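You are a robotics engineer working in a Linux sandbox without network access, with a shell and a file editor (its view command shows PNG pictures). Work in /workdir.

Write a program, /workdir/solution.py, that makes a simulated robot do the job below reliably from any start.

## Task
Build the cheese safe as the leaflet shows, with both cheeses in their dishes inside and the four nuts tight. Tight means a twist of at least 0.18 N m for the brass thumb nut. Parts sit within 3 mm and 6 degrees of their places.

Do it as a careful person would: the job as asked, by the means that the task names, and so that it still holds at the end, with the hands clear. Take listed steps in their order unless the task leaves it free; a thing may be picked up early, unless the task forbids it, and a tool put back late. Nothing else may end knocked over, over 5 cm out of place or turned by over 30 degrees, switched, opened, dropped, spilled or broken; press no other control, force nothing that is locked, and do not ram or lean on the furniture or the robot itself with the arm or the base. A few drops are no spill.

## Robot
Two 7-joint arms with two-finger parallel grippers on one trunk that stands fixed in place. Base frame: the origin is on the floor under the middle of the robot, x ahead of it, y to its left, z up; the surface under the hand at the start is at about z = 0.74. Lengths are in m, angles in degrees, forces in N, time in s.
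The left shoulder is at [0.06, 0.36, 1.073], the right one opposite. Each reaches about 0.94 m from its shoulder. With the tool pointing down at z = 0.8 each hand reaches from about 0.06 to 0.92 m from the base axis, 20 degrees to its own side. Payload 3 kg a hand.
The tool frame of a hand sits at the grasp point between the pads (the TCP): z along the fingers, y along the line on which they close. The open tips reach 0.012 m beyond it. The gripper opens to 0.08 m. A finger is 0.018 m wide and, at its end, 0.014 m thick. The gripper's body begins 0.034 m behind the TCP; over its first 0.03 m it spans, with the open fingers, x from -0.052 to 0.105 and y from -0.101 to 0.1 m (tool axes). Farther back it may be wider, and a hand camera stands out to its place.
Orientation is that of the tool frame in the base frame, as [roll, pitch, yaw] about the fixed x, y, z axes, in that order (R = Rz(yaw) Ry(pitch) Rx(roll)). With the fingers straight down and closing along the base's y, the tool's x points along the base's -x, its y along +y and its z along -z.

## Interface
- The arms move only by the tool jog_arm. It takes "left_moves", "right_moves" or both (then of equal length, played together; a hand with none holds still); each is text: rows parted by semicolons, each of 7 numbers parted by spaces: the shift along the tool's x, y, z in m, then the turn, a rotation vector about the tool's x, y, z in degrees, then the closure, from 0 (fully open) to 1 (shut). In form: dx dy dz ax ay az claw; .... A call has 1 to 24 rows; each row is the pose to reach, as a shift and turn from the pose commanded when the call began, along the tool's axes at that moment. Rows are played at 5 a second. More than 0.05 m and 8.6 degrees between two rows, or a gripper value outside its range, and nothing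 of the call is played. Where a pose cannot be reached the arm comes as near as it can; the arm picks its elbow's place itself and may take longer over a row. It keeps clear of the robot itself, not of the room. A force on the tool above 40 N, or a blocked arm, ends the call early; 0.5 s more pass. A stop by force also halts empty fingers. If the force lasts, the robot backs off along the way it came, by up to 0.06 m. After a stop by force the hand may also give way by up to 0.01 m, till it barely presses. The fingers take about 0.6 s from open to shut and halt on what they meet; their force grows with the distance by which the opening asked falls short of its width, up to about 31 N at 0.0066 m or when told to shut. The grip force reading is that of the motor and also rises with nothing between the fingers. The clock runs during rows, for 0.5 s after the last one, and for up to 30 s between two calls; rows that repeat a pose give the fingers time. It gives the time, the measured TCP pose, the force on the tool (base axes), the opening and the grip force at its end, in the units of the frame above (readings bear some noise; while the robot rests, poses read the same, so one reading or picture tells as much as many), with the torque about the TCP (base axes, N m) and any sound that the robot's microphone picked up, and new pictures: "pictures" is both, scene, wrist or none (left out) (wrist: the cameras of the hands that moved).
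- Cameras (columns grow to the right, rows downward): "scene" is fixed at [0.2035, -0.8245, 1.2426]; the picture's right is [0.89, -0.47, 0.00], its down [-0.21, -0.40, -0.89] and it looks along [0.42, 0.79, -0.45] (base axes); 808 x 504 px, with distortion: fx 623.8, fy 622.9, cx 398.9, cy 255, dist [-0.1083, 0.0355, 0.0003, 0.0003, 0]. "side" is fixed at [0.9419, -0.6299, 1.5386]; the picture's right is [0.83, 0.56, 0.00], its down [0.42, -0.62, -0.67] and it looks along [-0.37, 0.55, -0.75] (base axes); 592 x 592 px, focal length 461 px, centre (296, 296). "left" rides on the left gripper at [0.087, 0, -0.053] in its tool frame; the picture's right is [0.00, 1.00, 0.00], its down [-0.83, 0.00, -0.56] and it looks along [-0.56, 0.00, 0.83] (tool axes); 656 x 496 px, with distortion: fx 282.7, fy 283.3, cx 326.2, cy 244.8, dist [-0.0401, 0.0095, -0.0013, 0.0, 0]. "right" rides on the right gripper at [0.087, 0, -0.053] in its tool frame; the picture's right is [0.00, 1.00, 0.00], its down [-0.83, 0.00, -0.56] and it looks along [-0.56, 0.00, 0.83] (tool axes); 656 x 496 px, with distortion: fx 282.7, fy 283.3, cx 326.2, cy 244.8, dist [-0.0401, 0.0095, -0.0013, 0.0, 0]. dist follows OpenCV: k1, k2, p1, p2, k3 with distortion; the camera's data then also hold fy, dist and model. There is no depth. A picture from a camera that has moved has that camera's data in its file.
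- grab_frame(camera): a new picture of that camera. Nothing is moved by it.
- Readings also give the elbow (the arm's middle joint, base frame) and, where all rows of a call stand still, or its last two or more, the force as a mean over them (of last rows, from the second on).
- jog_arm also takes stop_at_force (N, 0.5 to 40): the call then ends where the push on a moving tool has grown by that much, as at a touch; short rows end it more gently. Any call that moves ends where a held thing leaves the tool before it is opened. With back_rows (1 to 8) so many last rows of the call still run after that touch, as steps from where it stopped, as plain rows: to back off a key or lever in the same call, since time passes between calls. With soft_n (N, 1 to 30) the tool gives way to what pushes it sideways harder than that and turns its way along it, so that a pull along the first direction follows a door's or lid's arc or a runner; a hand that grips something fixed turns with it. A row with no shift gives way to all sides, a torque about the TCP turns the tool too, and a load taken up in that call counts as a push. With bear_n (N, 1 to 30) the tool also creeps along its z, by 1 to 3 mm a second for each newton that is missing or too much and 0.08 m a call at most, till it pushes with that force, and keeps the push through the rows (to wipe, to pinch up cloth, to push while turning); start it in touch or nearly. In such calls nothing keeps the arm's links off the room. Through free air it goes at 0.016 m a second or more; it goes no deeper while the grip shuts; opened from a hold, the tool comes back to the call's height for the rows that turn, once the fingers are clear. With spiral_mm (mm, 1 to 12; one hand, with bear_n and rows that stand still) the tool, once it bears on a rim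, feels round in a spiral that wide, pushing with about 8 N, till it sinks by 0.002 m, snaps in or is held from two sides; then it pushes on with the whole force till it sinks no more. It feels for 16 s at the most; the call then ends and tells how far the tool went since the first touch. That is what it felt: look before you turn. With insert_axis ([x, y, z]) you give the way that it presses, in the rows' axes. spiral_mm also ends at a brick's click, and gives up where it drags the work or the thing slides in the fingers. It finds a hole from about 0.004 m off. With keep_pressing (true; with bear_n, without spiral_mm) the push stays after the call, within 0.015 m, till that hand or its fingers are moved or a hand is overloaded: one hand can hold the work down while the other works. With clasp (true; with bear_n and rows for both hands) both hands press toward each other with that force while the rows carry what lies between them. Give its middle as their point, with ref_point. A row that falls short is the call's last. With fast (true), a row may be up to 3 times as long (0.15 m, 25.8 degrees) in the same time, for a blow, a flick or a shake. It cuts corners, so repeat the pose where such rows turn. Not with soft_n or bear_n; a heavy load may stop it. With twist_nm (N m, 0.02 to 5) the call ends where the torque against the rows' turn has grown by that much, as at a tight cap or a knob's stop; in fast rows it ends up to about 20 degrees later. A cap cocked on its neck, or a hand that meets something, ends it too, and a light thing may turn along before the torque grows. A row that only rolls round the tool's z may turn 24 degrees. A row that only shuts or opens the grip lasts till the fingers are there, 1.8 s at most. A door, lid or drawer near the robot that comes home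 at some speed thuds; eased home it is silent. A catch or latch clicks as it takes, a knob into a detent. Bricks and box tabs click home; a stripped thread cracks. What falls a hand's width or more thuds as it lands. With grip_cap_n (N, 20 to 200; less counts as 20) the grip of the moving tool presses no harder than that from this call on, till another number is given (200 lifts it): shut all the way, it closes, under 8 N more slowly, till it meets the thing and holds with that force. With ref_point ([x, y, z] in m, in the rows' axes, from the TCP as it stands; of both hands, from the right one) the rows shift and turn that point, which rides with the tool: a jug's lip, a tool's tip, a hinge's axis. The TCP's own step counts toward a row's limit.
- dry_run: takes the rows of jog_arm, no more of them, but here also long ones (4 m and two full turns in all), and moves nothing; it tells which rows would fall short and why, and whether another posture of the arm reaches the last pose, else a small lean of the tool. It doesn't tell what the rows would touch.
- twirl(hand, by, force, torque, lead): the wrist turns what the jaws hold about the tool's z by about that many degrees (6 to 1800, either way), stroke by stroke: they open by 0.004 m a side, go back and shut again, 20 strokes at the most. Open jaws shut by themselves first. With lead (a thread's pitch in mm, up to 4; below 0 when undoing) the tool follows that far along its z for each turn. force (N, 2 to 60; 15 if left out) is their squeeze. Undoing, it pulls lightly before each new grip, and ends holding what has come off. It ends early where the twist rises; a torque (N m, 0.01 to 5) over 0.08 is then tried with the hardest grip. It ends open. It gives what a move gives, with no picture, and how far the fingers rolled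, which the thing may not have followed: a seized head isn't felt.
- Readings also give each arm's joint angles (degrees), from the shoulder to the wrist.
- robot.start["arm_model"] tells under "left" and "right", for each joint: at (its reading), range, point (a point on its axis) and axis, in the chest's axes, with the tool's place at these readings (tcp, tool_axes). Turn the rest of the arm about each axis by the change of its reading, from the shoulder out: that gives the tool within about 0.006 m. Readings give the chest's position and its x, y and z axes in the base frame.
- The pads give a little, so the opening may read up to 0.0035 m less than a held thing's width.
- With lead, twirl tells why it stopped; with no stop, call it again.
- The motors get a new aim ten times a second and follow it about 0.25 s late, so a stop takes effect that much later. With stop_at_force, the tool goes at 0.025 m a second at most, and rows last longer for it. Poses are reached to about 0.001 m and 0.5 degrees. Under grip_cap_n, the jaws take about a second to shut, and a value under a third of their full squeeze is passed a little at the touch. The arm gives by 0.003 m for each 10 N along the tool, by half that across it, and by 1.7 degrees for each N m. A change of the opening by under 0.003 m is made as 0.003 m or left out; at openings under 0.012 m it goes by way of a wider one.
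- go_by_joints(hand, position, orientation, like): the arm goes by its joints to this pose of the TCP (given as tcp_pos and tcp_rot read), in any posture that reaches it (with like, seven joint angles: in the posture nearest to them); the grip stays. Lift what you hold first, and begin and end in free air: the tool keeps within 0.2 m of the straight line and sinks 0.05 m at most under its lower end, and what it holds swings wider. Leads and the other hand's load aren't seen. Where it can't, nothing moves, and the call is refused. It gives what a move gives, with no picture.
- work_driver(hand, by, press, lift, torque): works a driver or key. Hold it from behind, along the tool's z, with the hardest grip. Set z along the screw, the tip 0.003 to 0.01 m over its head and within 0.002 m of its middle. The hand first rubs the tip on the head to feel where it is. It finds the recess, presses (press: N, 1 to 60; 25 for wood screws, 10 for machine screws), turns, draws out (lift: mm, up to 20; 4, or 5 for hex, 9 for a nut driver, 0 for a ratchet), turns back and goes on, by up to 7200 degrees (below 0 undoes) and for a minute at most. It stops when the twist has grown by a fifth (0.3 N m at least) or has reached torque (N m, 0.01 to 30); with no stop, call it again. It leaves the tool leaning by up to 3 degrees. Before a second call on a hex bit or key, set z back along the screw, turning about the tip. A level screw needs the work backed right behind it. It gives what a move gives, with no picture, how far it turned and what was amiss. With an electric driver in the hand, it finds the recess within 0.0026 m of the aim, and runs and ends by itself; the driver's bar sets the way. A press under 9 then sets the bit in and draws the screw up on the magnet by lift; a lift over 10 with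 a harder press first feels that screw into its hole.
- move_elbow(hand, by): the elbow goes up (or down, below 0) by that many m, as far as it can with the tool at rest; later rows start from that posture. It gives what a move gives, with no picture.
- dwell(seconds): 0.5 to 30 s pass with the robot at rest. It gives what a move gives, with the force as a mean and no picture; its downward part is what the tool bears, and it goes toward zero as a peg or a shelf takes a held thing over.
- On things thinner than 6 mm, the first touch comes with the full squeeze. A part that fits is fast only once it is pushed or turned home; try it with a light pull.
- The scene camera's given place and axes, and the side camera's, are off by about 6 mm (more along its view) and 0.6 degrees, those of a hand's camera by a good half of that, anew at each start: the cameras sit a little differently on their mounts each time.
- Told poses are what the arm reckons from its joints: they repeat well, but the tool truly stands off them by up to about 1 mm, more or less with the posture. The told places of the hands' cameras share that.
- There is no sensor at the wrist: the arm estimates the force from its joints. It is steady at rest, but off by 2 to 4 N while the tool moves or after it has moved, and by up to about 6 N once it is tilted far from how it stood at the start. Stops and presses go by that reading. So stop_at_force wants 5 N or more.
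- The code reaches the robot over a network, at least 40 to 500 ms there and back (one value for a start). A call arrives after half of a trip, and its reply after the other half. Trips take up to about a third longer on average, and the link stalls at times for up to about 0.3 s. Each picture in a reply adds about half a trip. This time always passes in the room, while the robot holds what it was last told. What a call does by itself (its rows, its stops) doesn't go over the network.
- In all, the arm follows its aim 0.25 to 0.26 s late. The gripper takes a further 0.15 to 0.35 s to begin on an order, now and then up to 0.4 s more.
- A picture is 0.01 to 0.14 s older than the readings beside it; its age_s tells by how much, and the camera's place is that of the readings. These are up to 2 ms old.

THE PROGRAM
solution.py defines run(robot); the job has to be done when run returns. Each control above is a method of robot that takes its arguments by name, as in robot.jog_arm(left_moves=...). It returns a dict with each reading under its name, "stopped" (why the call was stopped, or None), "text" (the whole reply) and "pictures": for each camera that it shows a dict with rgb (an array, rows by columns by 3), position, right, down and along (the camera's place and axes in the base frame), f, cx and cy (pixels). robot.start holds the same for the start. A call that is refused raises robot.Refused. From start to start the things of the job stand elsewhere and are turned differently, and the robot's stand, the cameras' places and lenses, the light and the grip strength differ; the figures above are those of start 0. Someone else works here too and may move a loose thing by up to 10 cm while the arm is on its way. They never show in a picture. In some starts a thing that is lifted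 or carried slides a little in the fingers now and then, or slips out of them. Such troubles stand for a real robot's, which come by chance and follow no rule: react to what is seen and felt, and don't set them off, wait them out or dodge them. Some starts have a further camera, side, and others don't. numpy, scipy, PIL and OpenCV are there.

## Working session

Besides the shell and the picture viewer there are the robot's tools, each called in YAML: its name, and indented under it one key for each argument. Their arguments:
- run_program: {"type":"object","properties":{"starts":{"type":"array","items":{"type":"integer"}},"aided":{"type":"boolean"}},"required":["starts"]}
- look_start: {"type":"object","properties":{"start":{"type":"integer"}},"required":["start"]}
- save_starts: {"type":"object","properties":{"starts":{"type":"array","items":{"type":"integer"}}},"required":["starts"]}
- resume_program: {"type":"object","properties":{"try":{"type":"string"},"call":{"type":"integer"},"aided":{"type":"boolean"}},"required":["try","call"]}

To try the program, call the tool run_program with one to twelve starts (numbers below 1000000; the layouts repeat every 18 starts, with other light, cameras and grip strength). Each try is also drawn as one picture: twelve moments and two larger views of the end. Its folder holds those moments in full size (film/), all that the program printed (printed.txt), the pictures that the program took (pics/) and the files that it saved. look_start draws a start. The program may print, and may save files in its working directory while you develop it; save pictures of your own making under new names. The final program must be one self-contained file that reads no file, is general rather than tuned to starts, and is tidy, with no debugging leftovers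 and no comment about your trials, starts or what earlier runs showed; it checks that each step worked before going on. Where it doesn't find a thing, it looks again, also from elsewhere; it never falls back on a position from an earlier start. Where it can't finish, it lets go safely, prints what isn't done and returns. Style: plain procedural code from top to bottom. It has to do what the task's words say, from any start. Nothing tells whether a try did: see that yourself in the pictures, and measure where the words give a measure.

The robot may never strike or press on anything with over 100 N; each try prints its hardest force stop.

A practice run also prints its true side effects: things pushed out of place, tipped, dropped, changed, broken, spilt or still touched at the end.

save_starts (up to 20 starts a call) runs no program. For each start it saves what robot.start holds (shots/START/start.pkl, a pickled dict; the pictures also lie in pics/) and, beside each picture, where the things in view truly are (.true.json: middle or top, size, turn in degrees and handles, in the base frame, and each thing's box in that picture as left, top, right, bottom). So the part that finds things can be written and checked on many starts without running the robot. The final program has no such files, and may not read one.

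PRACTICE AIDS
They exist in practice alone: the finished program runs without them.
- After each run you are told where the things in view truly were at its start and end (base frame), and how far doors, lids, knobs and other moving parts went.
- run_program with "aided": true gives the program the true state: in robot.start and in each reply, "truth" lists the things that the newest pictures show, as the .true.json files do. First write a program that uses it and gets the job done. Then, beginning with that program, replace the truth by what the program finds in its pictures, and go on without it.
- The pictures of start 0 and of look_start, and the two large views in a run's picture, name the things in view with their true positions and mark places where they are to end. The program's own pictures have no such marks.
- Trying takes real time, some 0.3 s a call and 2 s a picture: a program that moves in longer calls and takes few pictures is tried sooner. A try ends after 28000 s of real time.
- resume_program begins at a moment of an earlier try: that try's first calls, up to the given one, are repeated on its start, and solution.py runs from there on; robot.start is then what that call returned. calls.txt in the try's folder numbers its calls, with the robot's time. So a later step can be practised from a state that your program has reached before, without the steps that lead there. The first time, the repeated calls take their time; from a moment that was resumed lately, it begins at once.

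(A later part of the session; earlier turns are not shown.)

```bash
cd /workdir && cat src/fa_lost.py src/g_plan.py
```

```text
# ---------------------------------------------------------------- finding a part that lies anyhow

def wire(kind, count=6):
    """Points on a part's edges, from its middle: place, direction, and the normals of the two faces that meet there."""
    (x, y), half, edges = HALVES[kind], HEIGHTS[kind] / 2 * UP, []
    if kind in ROUND:
        corners, spacing = ring(np.zeros(3), x, ANY, 12)[:, :3], 0.7 * x
    else:
        corners, spacing = np.array([(x, y, 0), (-x, y, 0), (-x, -y, 0), (x, -y, 0)]), max(2 * x, HEIGHTS[kind]) / count
    outs = np.cross(unit(np.roll(corners, -1, 0) - corners), UP)
    for start, end, out, before in zip(corners, np.roll(corners, -1, 0), outs, np.roll(outs, 1, 0)):
        edges += [(start + half, end + half, out, UP), (start - half, end - half, out, -UP),
                  (start - half, start + half, out, before)]
    return np.vstack([edge(*line, round(np.linalg.norm(line[1] - line[0]) / spacing)) for line in edges])


def kinship(kind, colours):
    """1 where the colour may be that of the part."""
    if kind in ("post", "panel", "roof"):
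        return greenness(colours)
    blue = colours[..., 2] / (colours[..., 1] + 1)
    glint = (kind == "nut") & (colours[..., 1] > 235)
    return np.maximum(glint, np.clip(({"nut": 0.58, "cheese": 0.65, "board": 0.74}[kind] - blue) / 0.08, 0, 1))


def clues(view, kind, solids, blur):
    """Maps of the view: its edges, by their direction, the part's colour and the depth of what is known to be there."""
    eye, (rows, columns) = eye_of(view), view["rgb"].shape[:2]
    lens = np.vstack([np.c_[np.diag(view["focal"]), view["centre"]], UP])
    pixels = np.mgrid[0.5:columns:2, 0.5:rows:2].T
    rays = cv2.undistortPoints(pixels.reshape(-1, 1, 2), lens, np.array(view["dist"])).reshape(pixels.shape)
    depth = first_hit(eye[:3, 3], apply(eye, np.dstack([rays, np.ones(rays.shape[:2])])), view["solids"] + solids, 0.002)
    colour = kinship(kind, view["rgb"])
    cosine, sine, power = edge_directions(view["rgb"])
    weight = ndimage.maximum_filter(colour, 5) * (power / ndimage.maximum_filter(power, 3)) ** 3
    maps = [ndimage.gaussian_filter(weight * values, blur) * 2 * blur for values in (cosine, sine)]
    maps += [ndimage.gaussian_filter(colour, blur / 2), depth.repeat(2, 0).repeat(2, 1)]
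    return dict(view, rgb=np.dstack(maps).astype(np.float32))


def relief(solids):
    """The heights of the boxes over the workspace."""
    grid = grid_over(WORKSPACE)
    return TABLE + 100 * np.maximum(0, 1 - first_hit(np.array([0.6, 0, TABLE + 100]), grid, solids, -0.002))


def heights_over(ground, kind, poses):
    """How high the points of the part's wire are over the ground, with its middle at each of the poses."""
    points = apply_each(poses, wire(kind)[:, :3])
    return points[..., 2] - look_up(ground, points)


def evidence(maps, ground, kind, poses):
    """How well the part, with its middle at each of the poses, agrees with the maps and rests on the ground."""
    rim, heights = wire(kind).astype(np.float32), heights_over(ground, kind, poses)
    inner = rim[::3, :3] * (0.9 if kind == "panel" else 0.7)
    total = -0.5 * np.clip(-heights / 0.02, 0, 1).mean(1) - np.clip(heights.min(1) - 0.01, 0, 0.05)
    total -= 0.1 * (margin_at(poses[:, :3, 3]) == 0)
    for view in maps:
        local = (inverse(eye_of(view)) @ poses).astype(np.float32)
        turn = local[:, :3, :3].transpose(0, 2, 1)
        places = np.vstack([rim[:, :3], inner]) @ turn + local[:, None, :3, 3]
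        pixels, inside = project(view, np.eye(4), places)
        cosine, sine, colour, depth = sample(view, pixels).transpose(2, 0, 1)
        shown = inside & (places[..., 2] < depth)
        total += 0.15 * ((colour - 1) * shown)[:, len(rim):].mean(1)
        places, cosine, sine, shown = (values[:, :len(rim)] for values in (places, cosine, sine, shown))
        along, one, other = (rim[:, at:at + 3] @ turn for at in (3, 6, 9))
        u, v = (along[..., :2] * places[..., 2:] - places[..., :2] * along[..., 2:]).transpose(2, 0, 1)
        agreement = np.tanh(np.maximum(0, cosine * (u * u - v * v) - sine * 2 * u * v) / (u * u + v * v + 1e-9))
        contour = (one * places).sum(-1) * (other * places).sum(-1) < 0
        total += ((agreement - 0.3) * (contour & shown)).mean(1)
    return total


def guesses(kind, last, ground, count, dice):
    """Poses in which a part may have come to rest: as it was or on any face, level or leaning, on whatever is there."""
    faces = Rotation.create_group("O").as_matrix()[dice.integers(24, size=count)]
    as_it_was = dice.random(count) < 0.4
    faces[as_it_was] = last[:3, :3]
    yaws = dice.normal(size=count) * np.where(as_it_was, 0.3, 9)
    leans = dice.normal(size=(count, 3)) * dice.choice([0, 0, 0.1, 0.4], (count, 1))
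    poses = np.tile(np.eye(4), (count, 1, 1))
    poses[:, :3, :3] = (Rotation.from_rotvec(leans) * Rotation.from_euler("z", yaws)).as_matrix() @ faces
    poses[:, :2, 3] = last[:2, 3] + dice.normal(size=(count, 2)) * dice.choice([0.012, 0.05, 0.1, 0.18], (count, 1))
    rests = np.quantile(heights_over(ground, kind, poses), [0, 0.1], axis=1)[dice.integers(2, size=count), range(count)]
    poses[:, 2, 3] = dice.normal(size=count) * dice.choice([0, 0.015], count) - rests
    return poses


def best_distinct(poses, scores, count):
    """The best poses, no two of them at about the same place."""
    order = np.argsort(-scores)
    first = np.unique(np.round(poses[order, :3, 3] / 0.008), axis=0, return_index=True)[1]
    return poses[order[np.sort(first)[:count]]]


def hunt(kind, views, last, solids):
    """Likely poses of a part that was lost near its last pose: many guesses, of which the best are bettered by trial."""
    dice, size, ground = np.random.default_rng(0), size_of(kind), relief(solids)
    batches = [guesses(kind, last @ middle_of(kind), ground, 5000, dice) for _ in range(40)]
    for blur, count in ((4, 2000), (2.2, 300), (1.2, 40)):
        maps = [clues(view, kind, solids, blur) for view in views]
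        poses = best_distinct(np.vstack(batches), np.hstack([evidence(maps, ground, kind, b) for b in batches]), count)
        scores = evidence(maps, ground, kind, poses)
        for _ in range(80):
            steps = dice.normal(size=(len(poses), 6)) * (dice.random((len(poses), 6)) < 0.4) * 0.0012 * blur
            trials = poses.copy()
            trials[:, :3, :3] = poses[:, :3, :3] @ Rotation.from_rotvec(1.5 * steps[:, 3:] / size).as_matrix()
            trials[:, :3, 3] += (poses[:, :3, :3] @ steps[:, :3, None])[..., 0]
            tried = evidence(maps, ground, kind, trials)
            poses[tried > scores], scores = trials[tried > scores], np.maximum(tried, scores)
        batches = [poses]
    return best_distinct(poses, scores, 12) @ inverse(middle_of(kind))


def top_up(kind, pose, last):
    """Of a part's two ends, takes for the top the one that lies higher, or further from where it fell."""
    return max((pose, pose @ flip_of(kind)), key=lambda end: end[2, 3] + 0.5 * gap(end, last))


def levelled(kind, pose):
    """A round part at the same place: standing, and on its side in all directions; a nut also upside down."""
    full = 360 if kind == "nut" else 180
    turns = [turned(y=slant) for slant in range(0, full, 180)] + [turned(z=yaw) @ turned(y=90) for yaw in range(0, full, 45)]
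    return [pose_of((pose @ middle_of(kind))[:3, 3]) @ turn @ inverse(middle_of(kind)) for turn in turns]


def best_fit(kind, views, poses, solids):
    """The best of the free fits that start from these poses, and its merit. What hardly shows counts for less."""
    shape, best = OUTLINES[kind], (None, 0.0)
    if kind in ROUND:
        poses = poses + [level for pose in poses for level in levelled(kind, pose)]
    for pose in poses:
        pose = handle_along_x(views, pose) if kind == "roof" else pose
        pose, share = fit(views, shape, pose, (0.004, 0.004, 0.004, 6, 6, 6 * (kind not in ROUND)), (6, 3, 2, 1.5), solids)
        shown = sum(len(seen_outline(view, eye_of(view), shape, pose, solids)[0]) for view in views)
        merit = share * min(1.0, shown / (1.3 * len(shape(np.ones(3)))))
        if merit > best[1] and all(box_distance(solid, (pose @ middle_of(kind))[:3, 3]) > -0.004 for solid in solids):
            best = pose, merit
    return best


def empty_homes(part):
    """Where parts of its shape stood at the start, and no other one stands now."""
    alike = [other for other in parts() if HALVES[other["kind"]] == HALVES[part["kind"]]]
    return [other["home"] for other in alike
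            if all(gap(other["home"], third["pose"]) > 0.02 for third in alike if third is not part)]


def locate(part, views):
    """Where the views show a lost part, or None. It may well have fallen into a seat, or back to where it was."""
    kind, last, solids = part["kind"], part["pose"], obstacles(part)
    places = [standing(kind, views, pose, solids, 0.012)[0] for pose in [last] + empty_homes(part) + free_seats(kind)
              if gap(pose, last) < 0.15]
    places += search(kind, views, 3, solids=solids) if kind in TOPS else []
    fits = [best_fit(kind, views, places, solids)]
    if fits[0][1] < 0.75:
        fits.append(best_fit(kind, views, [top_up(kind, pose, last) for pose in hunt(kind, views, last, solids)], solids))
    pose, merit = max(fits, key=lambda result: result[1])
    return pose if merit > 0.55 else None


def look_over(hand, centre):
    """Three views of a place, from all around it."""
    views, now["opening"][hand] = [], OPEN
    for turn in (0, 115, -115):
        pose = tool_pose((*centre[:2], TRAVEL_HEIGHT), bearing(hand, centre) + (turn - 45) * SIDE[hand])
        travel(hand, within_reach(hand, off_the_walls(pose @ pose_of((0.03, 0, 0))), 0.02))
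        views.append(look(hand))
    return views


def find_again(part):
    """Looks for a lost part from around its last place, then from the lookouts, and at last from around where it is."""
    lookouts = [(0, 1), (2, 3, 4)]
    for _ in range(3):
        centre = part["pose"] @ middle_of(part["kind"])
        views = look_over(nearest_hand(centre), centre[:3, 3])
        if gap(centre, now["base"]) < 0.15:
            find_safe(views[-1])
        pose = locate(part, views)
        while pose is None and lookouts:
            views += [view for index in lookouts.pop(0) for view in look_around(index)]
            pose = locate(part, views)
        if pose is None:
            return False
        part["pose"], part["lost"] = pose, False
        if gap(pose, centre) < 0.13:
            break
    return True


# ---------------------------------------------------------------- choosing how to hold a part

# For each kind: how far under its top the TCP goes, the turn after which the part looks the same, and how far it
# has to go straight up to come free.
GRIP_DEPTH = {"cheese": 0.014, "post": 0.005, "panel": 0.008, "board": 0.008, "roof": -0.017, "nut": 0.001}
SYMMETRY = {"cheese": 15, "post": 360, "panel": 180, "board": 180, "roof": 180, "nut": 15}
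LIFT = {"cheese": 0.05, "post": 0.13, "panel": 0.11, "board": 0.11, "roof": 0.05, "nut": 0.05}
FLAT, ROUND = ("panel", "board"), ("cheese", "nut")
TILTS = (0, 12, -12, 21, -21, 28, -28, 35, -35, 42, -42)
# A part that has fallen over is held at a steeper tilt, round one of these points: x, and depth under its top.
STEEP_TILTS = [sign * tilt for sign in (1, -1) for tilt in (45, 55, 65, 78, 90, 102, 115, 125, 135, 145, 155, 165, 180)]
PIVOTS = {"cheese": [(0, 0.019)], "post": [(0, 0.012), (0, 0.05), (0, 0.088)], "nut": [(0, 0.004), (0, 0.012)],
          "panel": [(0.06, 0.014), (-0.06, 0.014)], "board": [(0.06, 0.014), (-0.06, 0.014)], "roof": []}
# The slots of the rack have this much play.
LEANS = (0, 3, -3, 6, -6, 9, -9)
AWKWARD, HOPELESS = 3, 20


@functools.cache
def grips(kind):
    """The ways to hold a part, each with the tool's pose in the part's frame and the width between the pads."""
    if kind in ROUND:
        widths = {yaw: 2 * HALVES[kind][0] for yaw in range(0, 360, 15)}
    elif kind == "post":
        widths = {yaw: 2 * POST_HALF for yaw in range(0, 360, 90)}
    elif kind == "roof":
        widths = {0: HANDLE_THICK, 180: HANDLE_THICK, 90: 2 * HANDLE_HALF, 270: 2 * HANDLE_HALF}
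    else:
        widths = {0: PANEL_THICK, 180: PANEL_THICK}
    holds = [(tool_pose((offset, 0, 0.002 * (tilt != 0) - GRIP_DEPTH[kind]), 0, tilt), tilt, 30 * abs(offset))
             for tilt, offset in itertools.product(TILTS, (0, -0.03, -0.055) if kind in FLAT else (0,))]
    for tilt, (x, depth) in itertools.product(STEEP_TILTS, PIVOTS[kind]):
        back = 0.004 * abs(np.sin(np.radians(2 * tilt))) + (0.003 if kind == "nut" else 0.005)
        pose = tool_pose((x, 0, -depth), 0, tilt) @ pose_of((0, 0, -back))
        palm = hand_balls(0.0)[6:]
        if (box_distance(body(kind, np.eye(4))[0], apply(pose, palm[:, :3])) > palm[:, 3] + 0.003).all():
            holds.append((pose, tilt, 1.0))
    ways = [{"pose": turned(z=yaw) @ pose, "yaw": yaw, "tilt": tilt, "key": (yaw % SYMMETRY[kind], index),
             "width": widths[yaw], "opening": min(OPEN, widths[yaw] + (0.016 if kind == "post" else 0.025)),
             "cost": cost + 1.0 * (widths[yaw] > 0.06), "shallow": False}
            for yaw in widths for index, (pose, tilt, cost) in enumerate(holds)]
    return ways + pinches() if kind == "panel" else ways


def tip_on(pose, normal):
    """The tool's pose, drawn back along the normal till its shut fingers just touch the plane through its TCP."""
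    return shifted(pose, normal * (np.abs(normal @ pose[:3, :3]) @ (FINGER_HALF, 0, FINGER_TIP)))


def pinches():
    """Ways to hold a gauze panel that lies flat: by a side bar of its frame, with one fingertip on the gauze."""
    ways = []
    for yaw, end, tilt in itertools.product((0, 180), (1, -1), (45, -45, 60, -60, 75, -75, 90, -90)):
        face = np.array([0, -np.sign(tilt), 0])
        pose = tool_pose((end * (PANEL_HALF - FRAME_BAR / 2), GAUZE_HALF * face[1], -0.03), 90, tilt)
        ways.append({"pose": turned(z=yaw) @ tip_on(pose, face), "yaw": yaw, "tilt": tilt, "key": ("bar", end, tilt),
                     "width": FRAME_BAR, "opening": FRAME_BAR + 0.008, "cost": 5.0, "shallow": True})
    return ways


def pose_costs(hand, poses, openings, solids, lift):
    """How awkward each pose is; infinite where the arm can't be there and lift from there, or would touch something."""
    other_arm = box(pose_of(rest_pose(OTHER[hand])[:3, 3]), (-0.4, -0.125, -0.15), (0.08, 0.125, 0.4))
    poses = np.reshape(poses, (-1, 4, 4))
    clear = clearances(hand, poses, openings, solids + [other_arm])
    _, forearm, spare = forearm_at(hand, poses)
    spare = np.minimum(spare, spare_reach(hand, shifted(poses, lift * UP)))
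    tilt, axis = tilt_of(poses), poses[:, :3, 2]
    unfolded = np.linalg.norm((poses[:, :3, 3] - WRIST_TO_TCP * axis - now["shoulder"][hand])[:, :2], axis=1)
    spare = np.minimum(spare, unfolded - WRIST_OFFSET - FOLDED + 0.005)
    turn = np.abs(wrist_turn(hand, poses)) + 0.3 * np.maximum(0, tilt - 20)
    across = np.maximum(0, -poses[:, 1, 3] * SIDE[hand])
    level = unit(np.cross(UP, forearm))
    bend = (dot(np.cross(forearm, axis), level) - 0.25 * np.abs(dot(axis, level)))[:, 0]
    costs = ((np.clip(1 - clear / 0.025, 0, 1) ** 2).sum(1) + (turn / 120) ** 4 + np.clip(1 - spare / 0.03, 0, 1) ** 2
             + 4 * across + 20 * np.maximum(0, dot(forearm, axis)[:, 0] - 0.92) + 0.5 * (tilt > 10) + tilt / 20)
    possible = (clear.min(1) > 0.002) & (spare > 0.005) & (turn < 150) & (across < 0.25) & (bend > 0.05)
    return np.where(possible, costs, np.inf)


def grips_at(hand, kind, ways, poses, solids):
    """Which of these grips the hand can use on a part at any of the poses: cost, the pose's index, grip."""
    tools = np.reshape(poses, (-1, 1, 4, 4)) @ np.reshape([grip["pose"] for grip in ways], (-1, 4, 4))
    places, picks = np.nonzero((tilt_of(tools) < 62) & (np.abs(tools[..., 2, 1]) < 0.75))
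    costs = pose_costs(hand, tools[places, picks], [ways[pick]["opening"] for pick in picks], solids, LIFT[kind])
    return [(cost + ways[pick]["cost"], place, ways[pick])
            for cost, place, pick in zip(costs, places, picks) if np.isfinite(cost)]


def cheapest(options):
    """The best of these for each distinct way to hold the part."""
    return {option[2]["key"]: option for option in sorted(options, key=lambda option: -option[0])}


def upright_grips(kind):
    return [grip for grip in grips(kind) if grip["tilt"] in TILTS]


def plan_for(part, targets, ways):
    """The best hand and one of these grips to carry the part to one of the targets, or None.

    A grip or a hand that has been tried again and again counts as worse, and in the end the grip is given up.
    """
    kind, solids, plans = part["kind"], obstacles(part), []
    leaning = [part["pose"] @ turned(x=lean) for lean in (LEANS if kind in FLAT else (0,))]
    for hand in HANDS:
        tried = [key for who, key in now["tried"] if who == hand]
        picks = cheapest((cost + (LEANS[index] / 3) ** 2, index, grip)
                         for cost, index, grip in grips_at(hand, kind, ways, leaning, solids)
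                         if tried.count(grip["key"]) < 5)
        puts = cheapest(grips_at(hand, kind, [grip for grip in ways if grip["key"] in picks], targets, solids))
        for key, (put_cost, target, alike) in puts.items():
            pick_cost, lean, grip = picks[key]
            cost = pick_cost + put_cost + 3 * max(0, tried.count(key) - 1) + max(0, len(tried) - 2)
            plans.append({"cost": cost, "hand": hand, "grip": grip, "held": inverse(grip["pose"]),
                          "pick": turned(x=LEANS[lean]) @ grip["pose"],
                          "target": targets[target] @ turned(z=alike["yaw"] - grip["yaw"])})
    return min(plans, key=lambda plan: plan["cost"], default=None)


def seats(kind):
    """Where the parts of a kind belong, in the base's frame."""
    quarters = [turned(z=90 * quarter) for quarter in range(4)]
    if kind == "cheese":
        return [pose_of((sign * DISH_RADIUS, 0, DISH_FLOOR + CHEESE_HEIGHT)) for sign in (1, -1)]
    if kind == "post":
        return [turn @ pose_of((-ROD_OFFSET, -ROD_OFFSET, PLATE_TOP + POST_LENGTH)) for turn in quarters]
    if kind == "roof":
        return [pose_of((0, 0, ROOF_TOP))]
    if kind == "nut":
        return [pose_of(corner + (ROOF_TOP + NUT_HEIGHT + NUT_THREAD) * UP) for corner in CORNERS]
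    return [turn @ pose_of((0, ROD_OFFSET, SILL_TOP + PANEL_HEIGHT)) for turn in quarters[::2 if kind == "board" else 1]]


def free_seats(kind):
    taken = [part["pose"] for part in parts(done=True) if HALVES[part["kind"]] == HALVES[kind]]
    return [now["base"] @ seat for seat in seats(kind) if all(gap(now["base"] @ seat, pose) > 0.02 for pose in taken)]


# ---------------------------------------------------------------- choosing places on the table

def footprint(half):
    """Points that cover a square."""
    steps = np.linspace(-half, half, 2 * int(half / 0.02) + 3)
    return np.array([(x, y, 0) for x, y in itertools.product(steps, steps)])


def swept(shift):
    """The boxes that the base fills as it slides by this much."""
    shares = np.linspace(0, 1, int(np.linalg.norm(shift) / 0.02) + 2)
    return [body("safe", shifted(now["base"], share * shift))[0] for share in shares]


def in_the_way(shift):
    """The parts on the table that the base would brush as it slides by this much."""
    path, brushed = swept(shift), []
    for part in parts("cheese", False) + parts("roof", False) + parts("nut", False):
        points = apply(part["pose"], footprint(HALVES[part["kind"]][0]))
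        if floor_distance(path, points).min() < min(0.008, floor_distance(path[:1], points).min() - 0.001):
            brushed.append(part)
    return brushed


def ways_to_take(part):
    """The costs of taking the part once the racks are empty, with the middles and radii of the arm's balls."""
    kind, costs, middles = part["kind"], [], []
    for hand in HANDS:
        options = grips_at(hand, kind, upright_grips(kind), [part["pose"]], now["fixtures"])
        tools = np.reshape([part["pose"] @ grip["pose"] for _, _, grip in options], (-1, 4, 4))
        balls, radii = arm_balls(hand, tools, [grip["opening"] for _, _, grip in options])
        costs, middles = costs + [cost for cost, _, _ in options], middles + [balls]
    return np.array(costs), np.vstack(middles), radii


def trouble_beside(base, ways):
    """The least cost among these ways that the finished safe leaves open."""
    costs, middles, radii = ways
    clear = (box_distance(body("safe", base)[0], middles) - radii).min(1)
    return costs[clear > 0.008].min(initial=HOPELESS)


def best_shift():
    """How to slide the base so that both hands reach its rods and the parts around it, at the least trouble."""
    plate = apply(now["base"], footprint(PLATE_HALF))
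    least = min(0.015, floor_distance(now["fixtures"], plate).min() - 0.001)
    late = [(part, ways_to_take(part)) for part in parts("roof", False) + parts("nut", False)]
    best_cost, best = np.inf, np.zeros(3)
    for shift in 0.02 * np.array(list(itertools.product(range(-15, 6), range(-15, 16), [0]))):
        base = shifted(now["base"], shift)
        rods = apply(base, CORNERS)
        spans = np.array([np.linalg.norm((rods - now["shoulder"][hand])[:, :2], axis=1) for hand in HANDS])
        room = min([0.14] + [box_distance(solid, rods + 0.2 * UP).min() for solid in now["fixtures"]])
        cost = (8 * np.linalg.norm(shift) + 1.5 * shift.any() + 100 * max(0.0, spans.max() - 0.765)
                + 100 * max(0.0, 0.36 - spans.min()) + 200 * (0.14 - room))
        path = plate + np.linspace(0, 1, 16)[:, None, None] * shift
        if cost > best_cost or shift.any() and (floor_distance(now["fixtures"], path).min() < least
                                                or margin_at(path[-1]).min() < 0.03):
            continue
        brushed = in_the_way(shift)
        cost += sum(10 if part["kind"] == "roof" else 2 for part in brushed)
        cost += sum(0.5 if any(part is other for other in brushed) else 0.5 * trouble_beside(base, ways)
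                    for part, ways in late)
        if cost < best_cost:
            best_cost, best = cost, shift
    return best


def spots_for(part, keep_clear=()):
    """Places all over the table, how awkward each would be for the part, and how much room it would have to spare."""
    grid = grid_over(WORKSPACE)[::10, ::10].reshape(-1, 3)
    solids = obstacles(part) + body("safe", now["base"]) + list(keep_clear)
    tall = [(frame, half) for frame, half in solids if frame[2, 3] + np.abs(frame[2, :3]) @ half > TABLE + 0.05]
    spans = np.min([np.linalg.norm((grid - now["shoulder"][hand])[:, :2], axis=1) for hand in HANDS], 0)
    costs = (np.linalg.norm((grid - part["pose"][:3, 3])[:, :2], axis=1) + 5 * np.maximum(0, np.abs(spans - 0.54) - 0.16)
             + 5 * np.maximum(0, 0.13 - floor_distance(tall, grid)) + 5 * np.maximum(0, 0.1 - margin_at(grid)))
    room = np.minimum(floor_distance(solids, grid) - 0.035 * (part["kind"] not in FLAT), margin_at(grid) - 0.02)
    return grid, costs, room - size_of(part["kind"])


def free_spots(part, keep_clear=()):
    """Some places on the table, near the part, from which it will be easy to take."""
    grid, costs, room = spots_for(part, keep_clear)
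    costs[room < 0] = np.inf
    spots = []
    while len(spots) < 5 and np.isfinite(costs.min()):
        spots.append(grid[np.argmin(costs)])
        costs[np.linalg.norm(grid - spots[-1], axis=1) < 0.06] = np.inf
    return spots


def laid(kind, spot, turn):
    """The pose of a part that is turned so and touches the table, with its middle over the spot."""
    x, y, z = np.abs(turn[2, :3] * (*HALVES[kind], HEIGHTS[kind] / 2))
    return pose_of(spot + (z + (np.hypot(x, y) if kind in ROUND else x + y)) * UP) @ turn @ inverse(middle_of(kind))


def raising_costs(part, poses):
    """How awkward it would be to stand the part up from each of these lying poses."""
    kind, solids, costs = part["kind"], obstacles(part), np.full(len(poses), np.inf)
    for hand in HANDS:
        puts = cheapest(grips_at(hand, kind, grips(kind), resting_poses(part, 0), solids))
        for cost, index, grip in grips_at(hand, kind, [grip for grip in grips(kind) if grip["key"] in puts], poses, solids):
            costs[index] = min(costs[index], cost + puts[grip["key"]][0])
    return costs


def resting_poses(part, slant, keep_clear=()):
    """Poses in which to leave the part on a free spot, its axis at the slant. A round part may tip the last bit."""
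    kind = part["kind"]
    places = [(spot, turned(z=yaw_of(part["pose"]) + yaw) @ turned(y=slant))
              for spot in free_spots(part, keep_clear) for yaw in range(0, 360, 30)]
    if slant == 90 and places:
        costs = raising_costs(part, [laid(kind, spot, turn) for spot, turn in places])
        places = [place for place, cost in zip(places, costs) if cost < costs.min() + 1.5]
    shorts = (0, 18) if kind in ROUND and lean_of(part["pose"]) > slant + 45 else (0,)
    rolls = range(0, 360, 90) if kind == "post" and slant == 90 else (0,)
    return [laid(kind, spot, turn @ turned(y=short) @ turned(z=roll))
            for (spot, turn), short, roll in itertools.product(places, shorts, rolls)]


def presses(part):
    """Poses of the tool with its shut fingers on top of the part, and how far each is from the part's middle."""
    kind, middle = part["kind"], part["pose"] @ middle_of(part["kind"])
    points = apply(middle, np.vstack([np.zeros(3), np.eye(3), -np.eye(3)]) * 0.6 * (*HALVES[kind], HEIGHTS[kind] / 2))
    tops = [point + (1 - first_hit(point + UP, point[None], body(kind, part["pose"]), 0)[0]) * UP for point in points]
    poses = [tip_on(tool_pose(top, yaw, tilt), UP) for top in tops for yaw in range(0, 360, 30) for tilt in TILTS]
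    return np.array(poses), np.array([gap(pose, middle) for pose in poses])


def plan_to_drag(part):
    """A hand, its pose on top of the part, and a straight slide that leaves the part with more room. Or None."""
    middle, solids, (poses, offsets) = part["pose"] @ middle_of(part["kind"]), obstacles(part), presses(part)
    rim = apply(middle, wire(part["kind"], 25)[:, :3])
    grid, costs, room = spots_for(part)
    shifts = (grid - middle[:3, 3]) * (1, 1, 0)
    lengths = np.linalg.norm(shifts, axis=1)
    order = np.argsort(costs + 5 * np.maximum(0, -room))
    for shift in shifts[order[(lengths[order] > 0.025) & (lengths[order] < 0.16)]]:
        clear = np.array([box_distance(solid, rim + np.linspace(0, 1, 30)[:, None, None] * shift).min(1) for solid in solids])
        if (clear < np.minimum(0.002, clear[:, :1] - 0.002)).any() or margin_at(middle[:3, 3] + shift) < 0.05:
            continue
        costs = np.array([sum(pose_costs(hand, shifted(poses, share * shift), 0.0, solids, 0.05)
                              for share in np.linspace(0, 1, 4)) + 300 * offsets for hand in HANDS])
        if np.isfinite(costs.min()):
            hand, index = np.unravel_index(np.argmin(costs), costs.shape)
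            return HANDS[hand], poses[index], shift
    return None
```

```bash
cd /workdir && cat src/h_handle.py src/z_run.py
```

```text
# ---------------------------------------------------------------- keeping track of the safe

def safe_outline(eye):
    """The base and the posts on it."""
    posts = [moved(post_outline, inverse(now["base"]) @ part["pose"])(eye) for part in parts("post", True)]
    return np.vstack([base_outline(eye)] + posts)


def move_safe(motion):
    for part in parts(done=True):
        part["pose"] = motion @ part["pose"]
    now["base"] = motion @ now["base"]


def cores(group):
    """The parts' boxes, shrunk so that they don't hide their own outlines."""
    return [(frame, half - 0.0025) for frame, half in bodies(group)]


def find_safe(view, solids=()):
    """Measures the safe, first where it was last seen and then further around. Returns whether it was found."""
    roofs = parts("roof", True)
    shape, before = (roof_outline, roofs[0]["pose"]) if roofs else (safe_outline, now["base"])
    level = pose_of((*before[:2, 3], TABLE + ROOF_TOP * len(roofs)), yaw_of(before))
    for wide in (False, True):
        guess = scan_wide([view], shape, level, solids) if wide else level
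        motion = guess @ inverse(level)
        hiding = [(motion @ frame, half) for frame, half in cores(parts("nut" if roofs else None, True))] + list(solids)
        pose, share = fit([view], shape, scan_near([view], shape, guess, 0.008, 1, hiding),
                          (0.002, 0.002, 0.001, 0, 0, 1), (3, 2, 1.5), hiding)
        if share > 0.5:
            move_safe(pose @ inverse(before))
            if roofs:
                now["base"] = fit([view], tips_outline, now["base"], (0.0007, 0.0007, 0, 0, 0, 0.3), (3, 2, 1.5), hiding)[0]
            return True
    return False


def over_safe(hand, goal, height, aim=(-0.38, 0, 0.92), short=0.0):
    """The tool at this height, turned as at the goal, where its camera's aim falls this short of the safe's middle."""
    pose = raised(goal, height)
    eye, aim = apply(pose, now["mount"][hand][:3, 3]), pose[:3, :3] @ aim
    seen = eye + aim * (TABLE + DISH_FLOOR + CHEESE_HEIGHT - eye[2]) / aim[2]
    return within_reach(hand, shifted(pose, (now["base"][:3, 3] - seen + short * pose[:3, 0]) * (1, 1, 0)))


def inspect(hand, pose):
    """Measures the safe with the empty hand over it, turned as at the pose. Returns the view, or None."""
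    now["opening"][hand] = OPEN
    for height in (0.27, 0.36):
        before = now["base"]
        goal = over_safe(hand, tool_pose(pose[:3, 3], heading(pose)), TABLE + height)
        if gap(tool(hand), before) < 0.15:
            move(hand, within_reach(hand, raised(tool(hand), TABLE + 0.21), 0.003), goal, settle=1)
        else:
            travel(hand, goal)
        view = look(hand)
        if find_safe(view) and (height > 0.3 or gap(now["base"], before) < 0.03):
            return view
    return None


# ---------------------------------------------------------------- taking a part

ATTEMPTS = 12


def lower(hand, goal, contacts=(), way=UP):
    """Goes down the way to the goal till it touches, slowly around the heights over it at which that may happen."""
    offset = (tool(hand) - goal)[:3, 3]
    path, height = [], offset @ way
    if np.linalg.norm(offset - height * way) > 0.01:
        return False
    while height > 0 or not path:
        slow = any(-0.006 < height - contact < 0.008 for contact in contacts)
        height = max(0.0, height - (0.002 if slow else 0.005))
        path.append(shifted(goal, height * way))
    return play({hand: path}, stop_at_force=TOUCH)


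def press_on(hand, goal):
    """Lowers the fingertips onto what they should meet at the goal, and presses lightly. Returns whether they met it."""
    lower(hand, shifted(goal, -0.005 * UP), (0.005, 0.012))
    return -0.004 < (tool(hand) - goal)[2, 3] < 0.008 and move(hand, shifted(tool(hand), -0.0012 * UP), settle=1)


def holding(hand, across):
    return abs(width(hand) - across + 0.001) < 0.003


def still_holding(plan):
    play({plan["hand"]: [tool(plan["hand"])] * 3})
    return holding(plan["hand"], plan["grip"]["width"])


def let_go(hand, opening):
    set_fingers(hand, opening)
    move(hand, within_reach(hand, shifted(tool(hand), 0.03 * unit(UP - tool(hand)[:3, 2])), 0.003), stride=0.015)


def viewpoint(part, plan):
    """Where the hand stops to look before it takes the part. A panel shows best from a little aside."""
    hand, pick = plan["hand"], part["pose"] @ plan["pick"]
    aside = pick[:3, 1] * np.sign(pick[:3, 1] @ (now["shoulder"][hand] - pick[:3, 3]))
    poses = [shifted(pick, HOVER * UP + 0.025 * aside), shifted(pick, HOVER * UP)]
    roomy = clearances(hand, poses[:1], plan["grip"]["opening"], obstacles()).min() > 0.005
    return within_reach(hand, poses[0] if part["kind"] in FLAT and roomy else poses[1], 0.003)


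def grasp(part, plan):
    """From the viewpoint, takes hold of the part and draws it up. Returns whether it came along."""
    kind, hand, grip, goal = part["kind"], plan["hand"], plan["grip"], part["pose"] @ plan["pick"]
    way = unit(UP - goal[2, 1] * goal[:3, 1])
    way = UP if grip["shallow"] else way
    if (move(hand, shifted(goal, 0.025 * way), settle=2, stop_at_force=2 * TOUCH)
            and (press_on(hand, goal) if grip["shallow"] else lower(hand, goal, way=way))):
        set_fingers(hand, 0.0, grip_cap_n=20 if kind == "cheese" else 200)
        if (holding(hand, grip["width"]) and move(hand, shifted(goal, 0.03 * UP), stride=0.01)
                and move(hand, shifted(goal, LIFT[kind] * UP))):
            return True
        if still_holding(plan):
            lower(hand, goal)
    let_go(hand, grip["opening"])
    part["lost"] = True
    return False


def take(part, plan):
    """Looks at the part from close by and picks it up. Returns False if it isn't as planned, or didn't come along."""
    kind, hand, before = part["kind"], plan["hand"], part["pose"]
    now["opening"][hand] = plan["grip"]["opening"]
    now["tried"].append((hand, plan["grip"]["key"]))
    if not travel(hand, viewpoint(part, plan)):
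        now["tried"] += now["tried"][-1:] * 2
        return False
    view = look(hand)
    pose, share = standing(kind, [view], before, obstacles(part), 0.003 if kind == "board" else 0.008)
    part["lost"] = share < (0.35 if kind == "board" else 0.45)
    if part["lost"]:
        return False
    part["pose"] = right_way_up(view, grooves_along_xy(view, pose)) if kind == "post" and lean_of(pose) < 30 else pose
    return (part["pose"][:3, :3] * before[:3, :3]).sum(0).min() > 0.9 and grasp(part, plan)


# ---------------------------------------------------------------- putting a part down

# The heights at which the parts first meet the safe as they come down.
ENTRY = {"cheese": DISH_RIM, "post": ROD_TOP, "panel": PLATE_TOP + POST_LENGTH, "board": PLATE_TOP + POST_LENGTH,
         "roof": ROD_TOP, "nut": ROD_TOP}


def load_of(kind, held):
    """Points around the held part's underside, in the tool's frame."""
    return apply(held, footprint(0.02) / 0.02 * (*HALVES[kind], 0) - HEIGHTS[kind] * UP)


def in_hand(view, kind, held):
    """The pose of the held part in the tool's frame. It may have slid or swung between the pads."""
    frame, outline, turn = view["tool"], moved(OUTLINES[kind], held), 0 if kind in ROUND else 0.5
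    swings = [frame @ turned(y=pitch) for pitch in (range(-12, 13) if kind in FLAT else range(-9, 10, 3))]
    slides = np.array(list(itertools.product(np.arange(-8, 9), [0], np.arange(-3, 11)))) @ frame[:3, :3].T / 1000
    near, far = (fit([view], outline, guess, (0.002, 0.0005, 0.002, turn, 2, turn), (6, 3, 2, 1.5))
                 for guess in (frame, scan([view], outline, swings, slides, spread=2)))
    return inverse(frame) @ (far if far[1] > near[1] + 0.15 else near)[0] @ held


def bring_down(hand, goal, contacts, feel):
    """Lowers the held part. With feel, the hand searches around where it meets a rim. Returns whether it got down."""
    aim = goal
    for _ in range(3):
        lower(hand, shifted(aim, -0.001 * UP), contacts)
        if tool(hand)[2, 3] - goal[2, 3] < 0.003:
            return True
        if not feel or gap(tool(hand), goal) > 0.005 or width(hand) < 0.002:
            break
        play({hand: [tool(hand)] * 2}, bear_n=8, spiral_mm=4, insert_axis=(-tool(hand)[2, :3]).tolist())
        aim = shifted(goal, (tool(hand) - goal)[:3, 3] * (1, 1, 0))
    return False


def set_down(part, plan, target):
    """Carries the held part to the target, or as near as it gets, and lets go. Returns whether it stands there."""
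    kind, hand = part["kind"], plan["hand"]
    above = within_reach(hand, shifted(target @ inverse(plan["held"]), LIFT[kind] * UP), 0.003)
    if holding(hand, plan["grip"]["width"]) and (travel(hand, above, load_of(kind, plan["held"])) or still_holding(plan)):
        plan["held"] = in_hand(look(hand), kind, plan["held"])
        goal = target @ inverse(plan["held"])
        move(hand, shifted(goal, (LIFT[kind] - 0.02) * UP), settle=1)
        if still_holding(plan):
            below = shifted(tool(hand), (goal - tool(hand))[2, 3] * UP)
            bring_down(hand, goal if gap(goal, below) < 0.005 else below, (0.002, 0.025), kind in FLAT)
    pose = tool(hand) @ plan["held"]
    part["lost"] = distance(pose, target) > 0.003 or lean_of(target) > 10 or not still_holding(plan)
    part["pose"] = pose if part["lost"] else target
    let_go(hand, plan["grip"]["opening"])
    return not part["lost"]


def corner_first(seat, held, entry):
    """Tool poses that bring one lower corner of a panel into its groove, then swing the other one in."""
    end = np.sign(held[0, 0])
    corner = pose_of((end * PANEL_HALF, 0, -PANEL_HEIGHT))
    steps = ((-0.003, 0.012, 4), (-0.003, -0.006, 4), (0.002, -0.006, 4), (0.002, -0.008, 0), (0, -0.02, 0))
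    return [seat @ corner @ nudge((end * out, 0, entry + height, 0, end * np.radians(pitch), 0))
            @ inverse(corner) @ inverse(held) for out, height, pitch in steps]


def insert(kind, hand, seat, held, feel):
    """Lowers the held part into its seat. Returns whether it got all the way down."""
    goal, entry = seat @ inverse(held), TABLE + ENTRY[kind] + HEIGHTS[kind] - seat[2, 3]
    way = corner_first(seat, held, entry) if kind in FLAT else [shifted(goal, (entry + 0.012) * UP)]
    if not move(hand, raised(way[0], tool(hand)[2, 3]), way[0], settle=1):
        return False
    if way[1:] and not move(hand, *way[1:], stride=0.002, stop_at_force=TOUCH):
        return False
    return bring_down(hand, goal, (entry, 0.004), feel)


def watch_pose(kind, hand, above, held):
    """Where the hand stops to see the safe and its load. A panel's lower corner shows best against a cheese."""
    if kind in FLAT:
        corner = apply(held, (np.sign(held[0, 0]) * PANEL_HALF, 0, -PANEL_HEIGHT))
        return over_safe(hand, above, 0.0, corner - now["mount"][hand][:3, 3], 0.048)
    return above if kind == "roof" else over_safe(hand, above, TABLE + 0.26 * (kind == "nut"))


def put(part, plan, seat):
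    """Brings the held part to a seat, given in the base's frame. Returns whether it went in."""
    kind, hand = part["kind"], plan["hand"]
    rise = max(ROD_TOP, ROOF_TOP + HANDLE_HEIGHT * (kind == "nut")) + HEIGHTS[kind] - seat[2, 3] + 0.025
    for attempt in range(3):
        above = shifted(now["base"] @ seat @ inverse(plan["held"]), rise * UP)
        watch = watch_pose(kind, hand, above, plan["held"])
        if attempt:
            arrived = move(hand, raised(tool(hand), above[2, 3]), stride=0.01) and move(hand, watch, settle=1)
        else:
            arrived = travel(hand, watch, load_of(kind, plan["held"]))
        if arrived:
            view = look(hand)
            plan["held"] = in_hand(view, kind, plan["held"])
            if ((kind == "roof" or find_safe(view, body(kind, tool(hand) @ plan["held"])))
                    and insert(kind, hand, now["base"] @ seat, plan["held"], attempt > 0 and kind not in ("cheese", *FLAT))
                    and holding(hand, plan["grip"]["width"])):
                return True
        if not still_holding(plan):
            return False
    move(hand, raised(tool(hand), above[2, 3]), stride=0.01)
    return False


def to_seat(part, plan):
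    """Picks the part up and puts it into the plan's seat, or else back to where it was."""
    seat = inverse(now["base"]) @ plan["target"]
    if take(part, plan):
        origin = part["pose"] @ plan["pick"] @ plan["held"]
        if put(part, plan, seat):
            let_go(plan["hand"], plan["grip"]["opening"])
            part["pose"] = now["base"] @ seat
        else:
            set_down(part, plan, origin)


def seat_of(kind, pose):
    """The free seat that a part at this pose is in, or None."""
    for seat in free_seats(kind):
        turn = wrap(yaw_of(pose) - yaw_of(seat), SYMMETRY[kind])
        if gap(pose, seat) < 0.003 and distance(pose, seat) < 0.004 and lean_of(pose) < 6 and abs(turn) < 8:
            return seat
    return None


def sits(part):
    """If the part should be in a seat, looks whether it is. Then it counts as done."""
    kind, hand, seat = part["kind"], nearest_hand(part["pose"]), seat_of(part["kind"], part["pose"])
    if seat is None:
        return False
    part["pose"], part["done"] = seat, True
    view, solids = inspect(hand, tool(hand)), cores(parts(done=True))
    part["done"] = False
    if view is not None:
        doubt = (0.002 * (kind not in FLAT), 0.002, 0.002, 0, 0, 2 * (kind not in ROUND))
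        pose, share = fit([view], OUTLINES[kind], part["pose"], doubt, (6, 3, 2, 1.5), solids)
        pose = grooves_along_xy(view, pose) if kind == "post" else pose
        part["done"] = share > 0.3 and seat_of(kind, pose) is not None
        part["pose"] = part["pose"] if part["done"] else pose
    return part["done"]


def plan_to_ease(part, keep_clear=()):
    """A plan that leaves the part where it is easier to take: upright if that can be done, or else lying."""
    kind = part["kind"]
    if kind in FLAT:
        slots = [home for home in empty_homes(part) if gap(home, part["pose"]) > 0.01]
        for _ in range(2):
            if plan := plan_for(part, slots, grips(kind)) or plan_for(part, resting_poses(part, 0), grips(kind)):
                return plan
            part["pose"] = part["pose"] @ flip_of(kind)
        return None
    slants = [slant for slant in (0, 90, 180) if abs(slant - lean_of(part["pose"]) + 45) < 90]
    plans = (plan_for(part, resting_poses(part, slant, keep_clear), grips(kind)) for slant in slants)
    return next((plan for plan in plans if plan), None)


def drag(part):
    """Presses on a part that the fingers can't get round, and slides it toward more room. Returns False if it can't."""
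    plan = plan_to_drag(part)
    if plan:
        hand, goal, shift = plan
        now["opening"][hand] = 0.0
        if travel(hand, within_reach(hand, shifted(goal, HOVER * UP), 0.003)) and press_on(hand, goal):
            move(hand, shifted(tool(hand), shift), stride=0.005, stop_at_force=2 * TOUCH)
        part["pose"], part["lost"] = shifted(part["pose"], (tool(hand) - goal)[:3, 3] * (1, 1, 0)), True
        let_go(hand, 0.0)
    return bool(plan)


def fit_part(part):
    """Takes a part to a free seat, by way of the table if need be. Returns whether it sits there."""
    kind, now["tried"] = part["kind"], []
    for attempt in itertools.count():
        if part["lost"] and not find_again(part):
            return False
        if sits(part) or attempt == ATTEMPTS:
            return part["done"]
        if kind == "roof":
            inspect(min(HANDS, key=lambda hand: gap(rest_pose(hand), part["pose"])), tool_pose(UP, 0))
        if plan := plan_for(part, free_seats(kind), upright_grips(kind)):
            to_seat(part, plan)
        elif plan := plan_to_ease(part):
            if take(part, plan):
                set_down(part, plan, plan["target"])
        elif not drag(part):
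            return False


# ---------------------------------------------------------------- making room

def set_aside(part, keep_clear=()):
    """Moves a part to a free place on the table. Returns whether it got there."""
    now["tried"] = []
    for _ in range(ATTEMPTS):
        plan = plan_to_ease(part, keep_clear)
        if plan and take(part, plan) and set_down(part, plan, plan["target"]):
            return True
        if not plan or part["lost"] and not find_again(part):
            break
    return False


def slide_base(place):
    """Slides the base toward the place by the rims of its dishes, where these meet."""
    pinches = [tool_pose((0, 0, DISH_FLOOR + 0.0135 + 0.002 * (tilt != 0)), yaw, tilt)
               for yaw in (90, 270) for tilt in TILTS[:5]]
    options = []
    for hand in HANDS:
        poses = [now["base"] @ pinch for pinch in pinches]
        costs = (pose_costs(hand, poses, 0.03, obstacles(), 0.1)
                 + pose_costs(hand, [place @ pinch for pinch in pinches], 0.03, now["fixtures"] + bodies(parts()), 0.1))
        options += [(cost, hand, pinch) for cost, pinch in zip(costs, pinches)]
    cost, hand, pinch = min(options, key=lambda option: option[0])
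    if not np.isfinite(cost) or inspect(hand, now["base"] @ pinch) is None:
        return
    goal = now["base"] @ pinch
    now["opening"][hand] = 0.03
    if move(hand, within_reach(hand, raised(goal, TABLE + 0.2)), shifted(goal, 0.025 * UP), settle=1) and lower(hand, goal):
        set_fingers(hand, 0.0, grip_cap_n=200)
        if holding(hand, 0.01):
            move(hand, shifted(goal, (place - now["base"])[:3, 3] * (1, 1, 0)), stride=0.01, stop_at_force=25)
            move_safe(pose_of((tool(hand) - goal)[:3, 3] * (1, 1, 0)))
    let_go(hand, 0.03)
    inspect(hand, tool(hand))


def arrange():
    """Brings the base within easy reach of both hands, and moves parts that are in its way or would be shut in."""
    place = shifted(now["base"], best_shift())
    for _ in range(4):
        shift = (place - now["base"])[:3, 3]
        if gap(place, now["base"]) > 0.012 and all(set_aside(part, swept(shift)) for part in in_the_way(shift)):
            slide_base(place)
    for part in parts("roof") + parts("nut"):
        if trouble_beside(now["base"], ways_to_take(part)) > AWKWARD:
            set_aside(part)


# ---------------------------------------------------------------- tightening a nut

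TWIST = 0.3


def tighten(nut):
    """Screws down a nut that sits on its rod. Returns whether it is down, and so tight that it would hardly turn."""
    corner = CORNERS[np.argmin(np.linalg.norm(apply(now["base"], CORNERS) - nut["pose"][:3, 3], axis=1))]
    top = nut["pose"][:3, 3] - GRIP_DEPTH["nut"] * UP
    poses = {hand: tool_pose(top, bearing(hand, top) - 45 * SIDE[hand]) for hand in HANDS}
    hand = min(HANDS, key=lambda hand: 3 * gap(tool(hand), nut["pose"]) + pose_costs(hand, poses[hand], 0.045, [], 0.05)[0])
    if gap(tool(hand), now["base"]) > 0.15 and inspect(hand, poses[hand]) is None:
        return False
    goal = shifted(poses[hand], (apply(now["base"], corner) - top) * (1, 1, 0))
    now["opening"][hand], tight = 0.045, False
    if move(hand, shifted(goal, 0.04 * UP), shifted(goal, 0.02 * UP), settle=1) and lower(hand, goal):
        for _ in range(5):
            now["reply"] = now["robot"].twirl(hand=hand, by=1800, lead=1000 * NUT_PITCH, torque=TWIST, force=30)
            tight = "twist" in (now["reply"]["stopped"] or "") and abs(now["reply"]["fingers rolled"]) < 45
            if now["reply"]["stopped"] or tool(hand)[2, 3] < TABLE + ROOF_TOP + 0.0125:
                break
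    let_go(hand, 0.045)
    view = inspect(hand, tool(hand))
    if view is None:
        return False
    down = now["base"] @ pose_of(corner + (ROOF_TOP + NUT_HEIGHT) * UP)
    pose, share = fit([view], nut_outline, scan([view], nut_outline, [down], np.arange(-2, 12)[:, None] * 0.001 * UP),
                      (0.0007, 0.0007, 0.002, 0, 0, 0), (3, 2, 1.5))
    nut["pose"] = shifted(down, (pose - down)[2, 3] * UP)
    return tight and share > 0.4 and (pose - down)[2, 3] < 0.002


# ---------------------------------------------------------------- the job

STEPS = {"cheese": "cheeses", "post": "corner posts", "board": "back board", "panel": "gauze panels", "roof": "roof",
         "nut": "thumb nuts"}


def begin(robot):
    start = robot.start
    now.update(robot=robot, reply=start, parts=[], fixtures=[], tried=[], tight=0)
    now["opening"] = {hand: OPEN for hand in HANDS}
    now["ends"] = {hand: NEAREST_END for hand in HANDS}
    now["balance"] = {hand: np.ones(3, np.float32) for hand in HANDS}
    now["shoulder"] = {hand: np.add(start["arm_model"][hand]["point"][0], start["chest position"]) for hand in HANDS}
    now["mount"] = {hand: inverse(tool(hand)) @ camera_pose(start["pictures"][hand]) for hand in HANDS}


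def build():
    """Follows the leaflet's steps as far as they succeed. A part that fails gets a second turn after the others."""
    for kind in STEPS:
        for part in parts(kind) * 2:
            if not part["done"] and fit_part(part) and kind == "nut":
                tighten(part)
        if parts(kind, False):
            return
    now["tight"] = sum(any(tighten(nut) for _ in range(5)) for nut in parts("nut"))


def withdraw(hand):
    """Lowers what the hand may still hold till it rests on something, lets go of it and takes the hand clear."""
    if now["opening"][hand] == 0 and width(hand) > 0.003:
        lower(hand, shifted(tool(hand), (TABLE + FINGER_TIP - tool(hand)[2, 3]) * UP))
        let_go(hand, min(OPEN, width(hand) + 0.02))
    rest(hand)


def run(robot):
    begin(robot)
    try:
        if survey(robot.start):
            arrange()
            build()
    except robot.Refused as reason:
        print("The robot refused a call:", reason)
    for hand in HANDS:
        withdraw(hand)
    undone = [name for kind, name in STEPS.items() if parts(kind, False) or not parts(kind)]
    if now["tight"] < len(CORNERS):
        undone.append("tightening %d of the nuts" % (len(CORNERS) - now["tight"]))
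    print("Not done: " + ", ".join(undone) if undone else "The cheese safe is built.")
```

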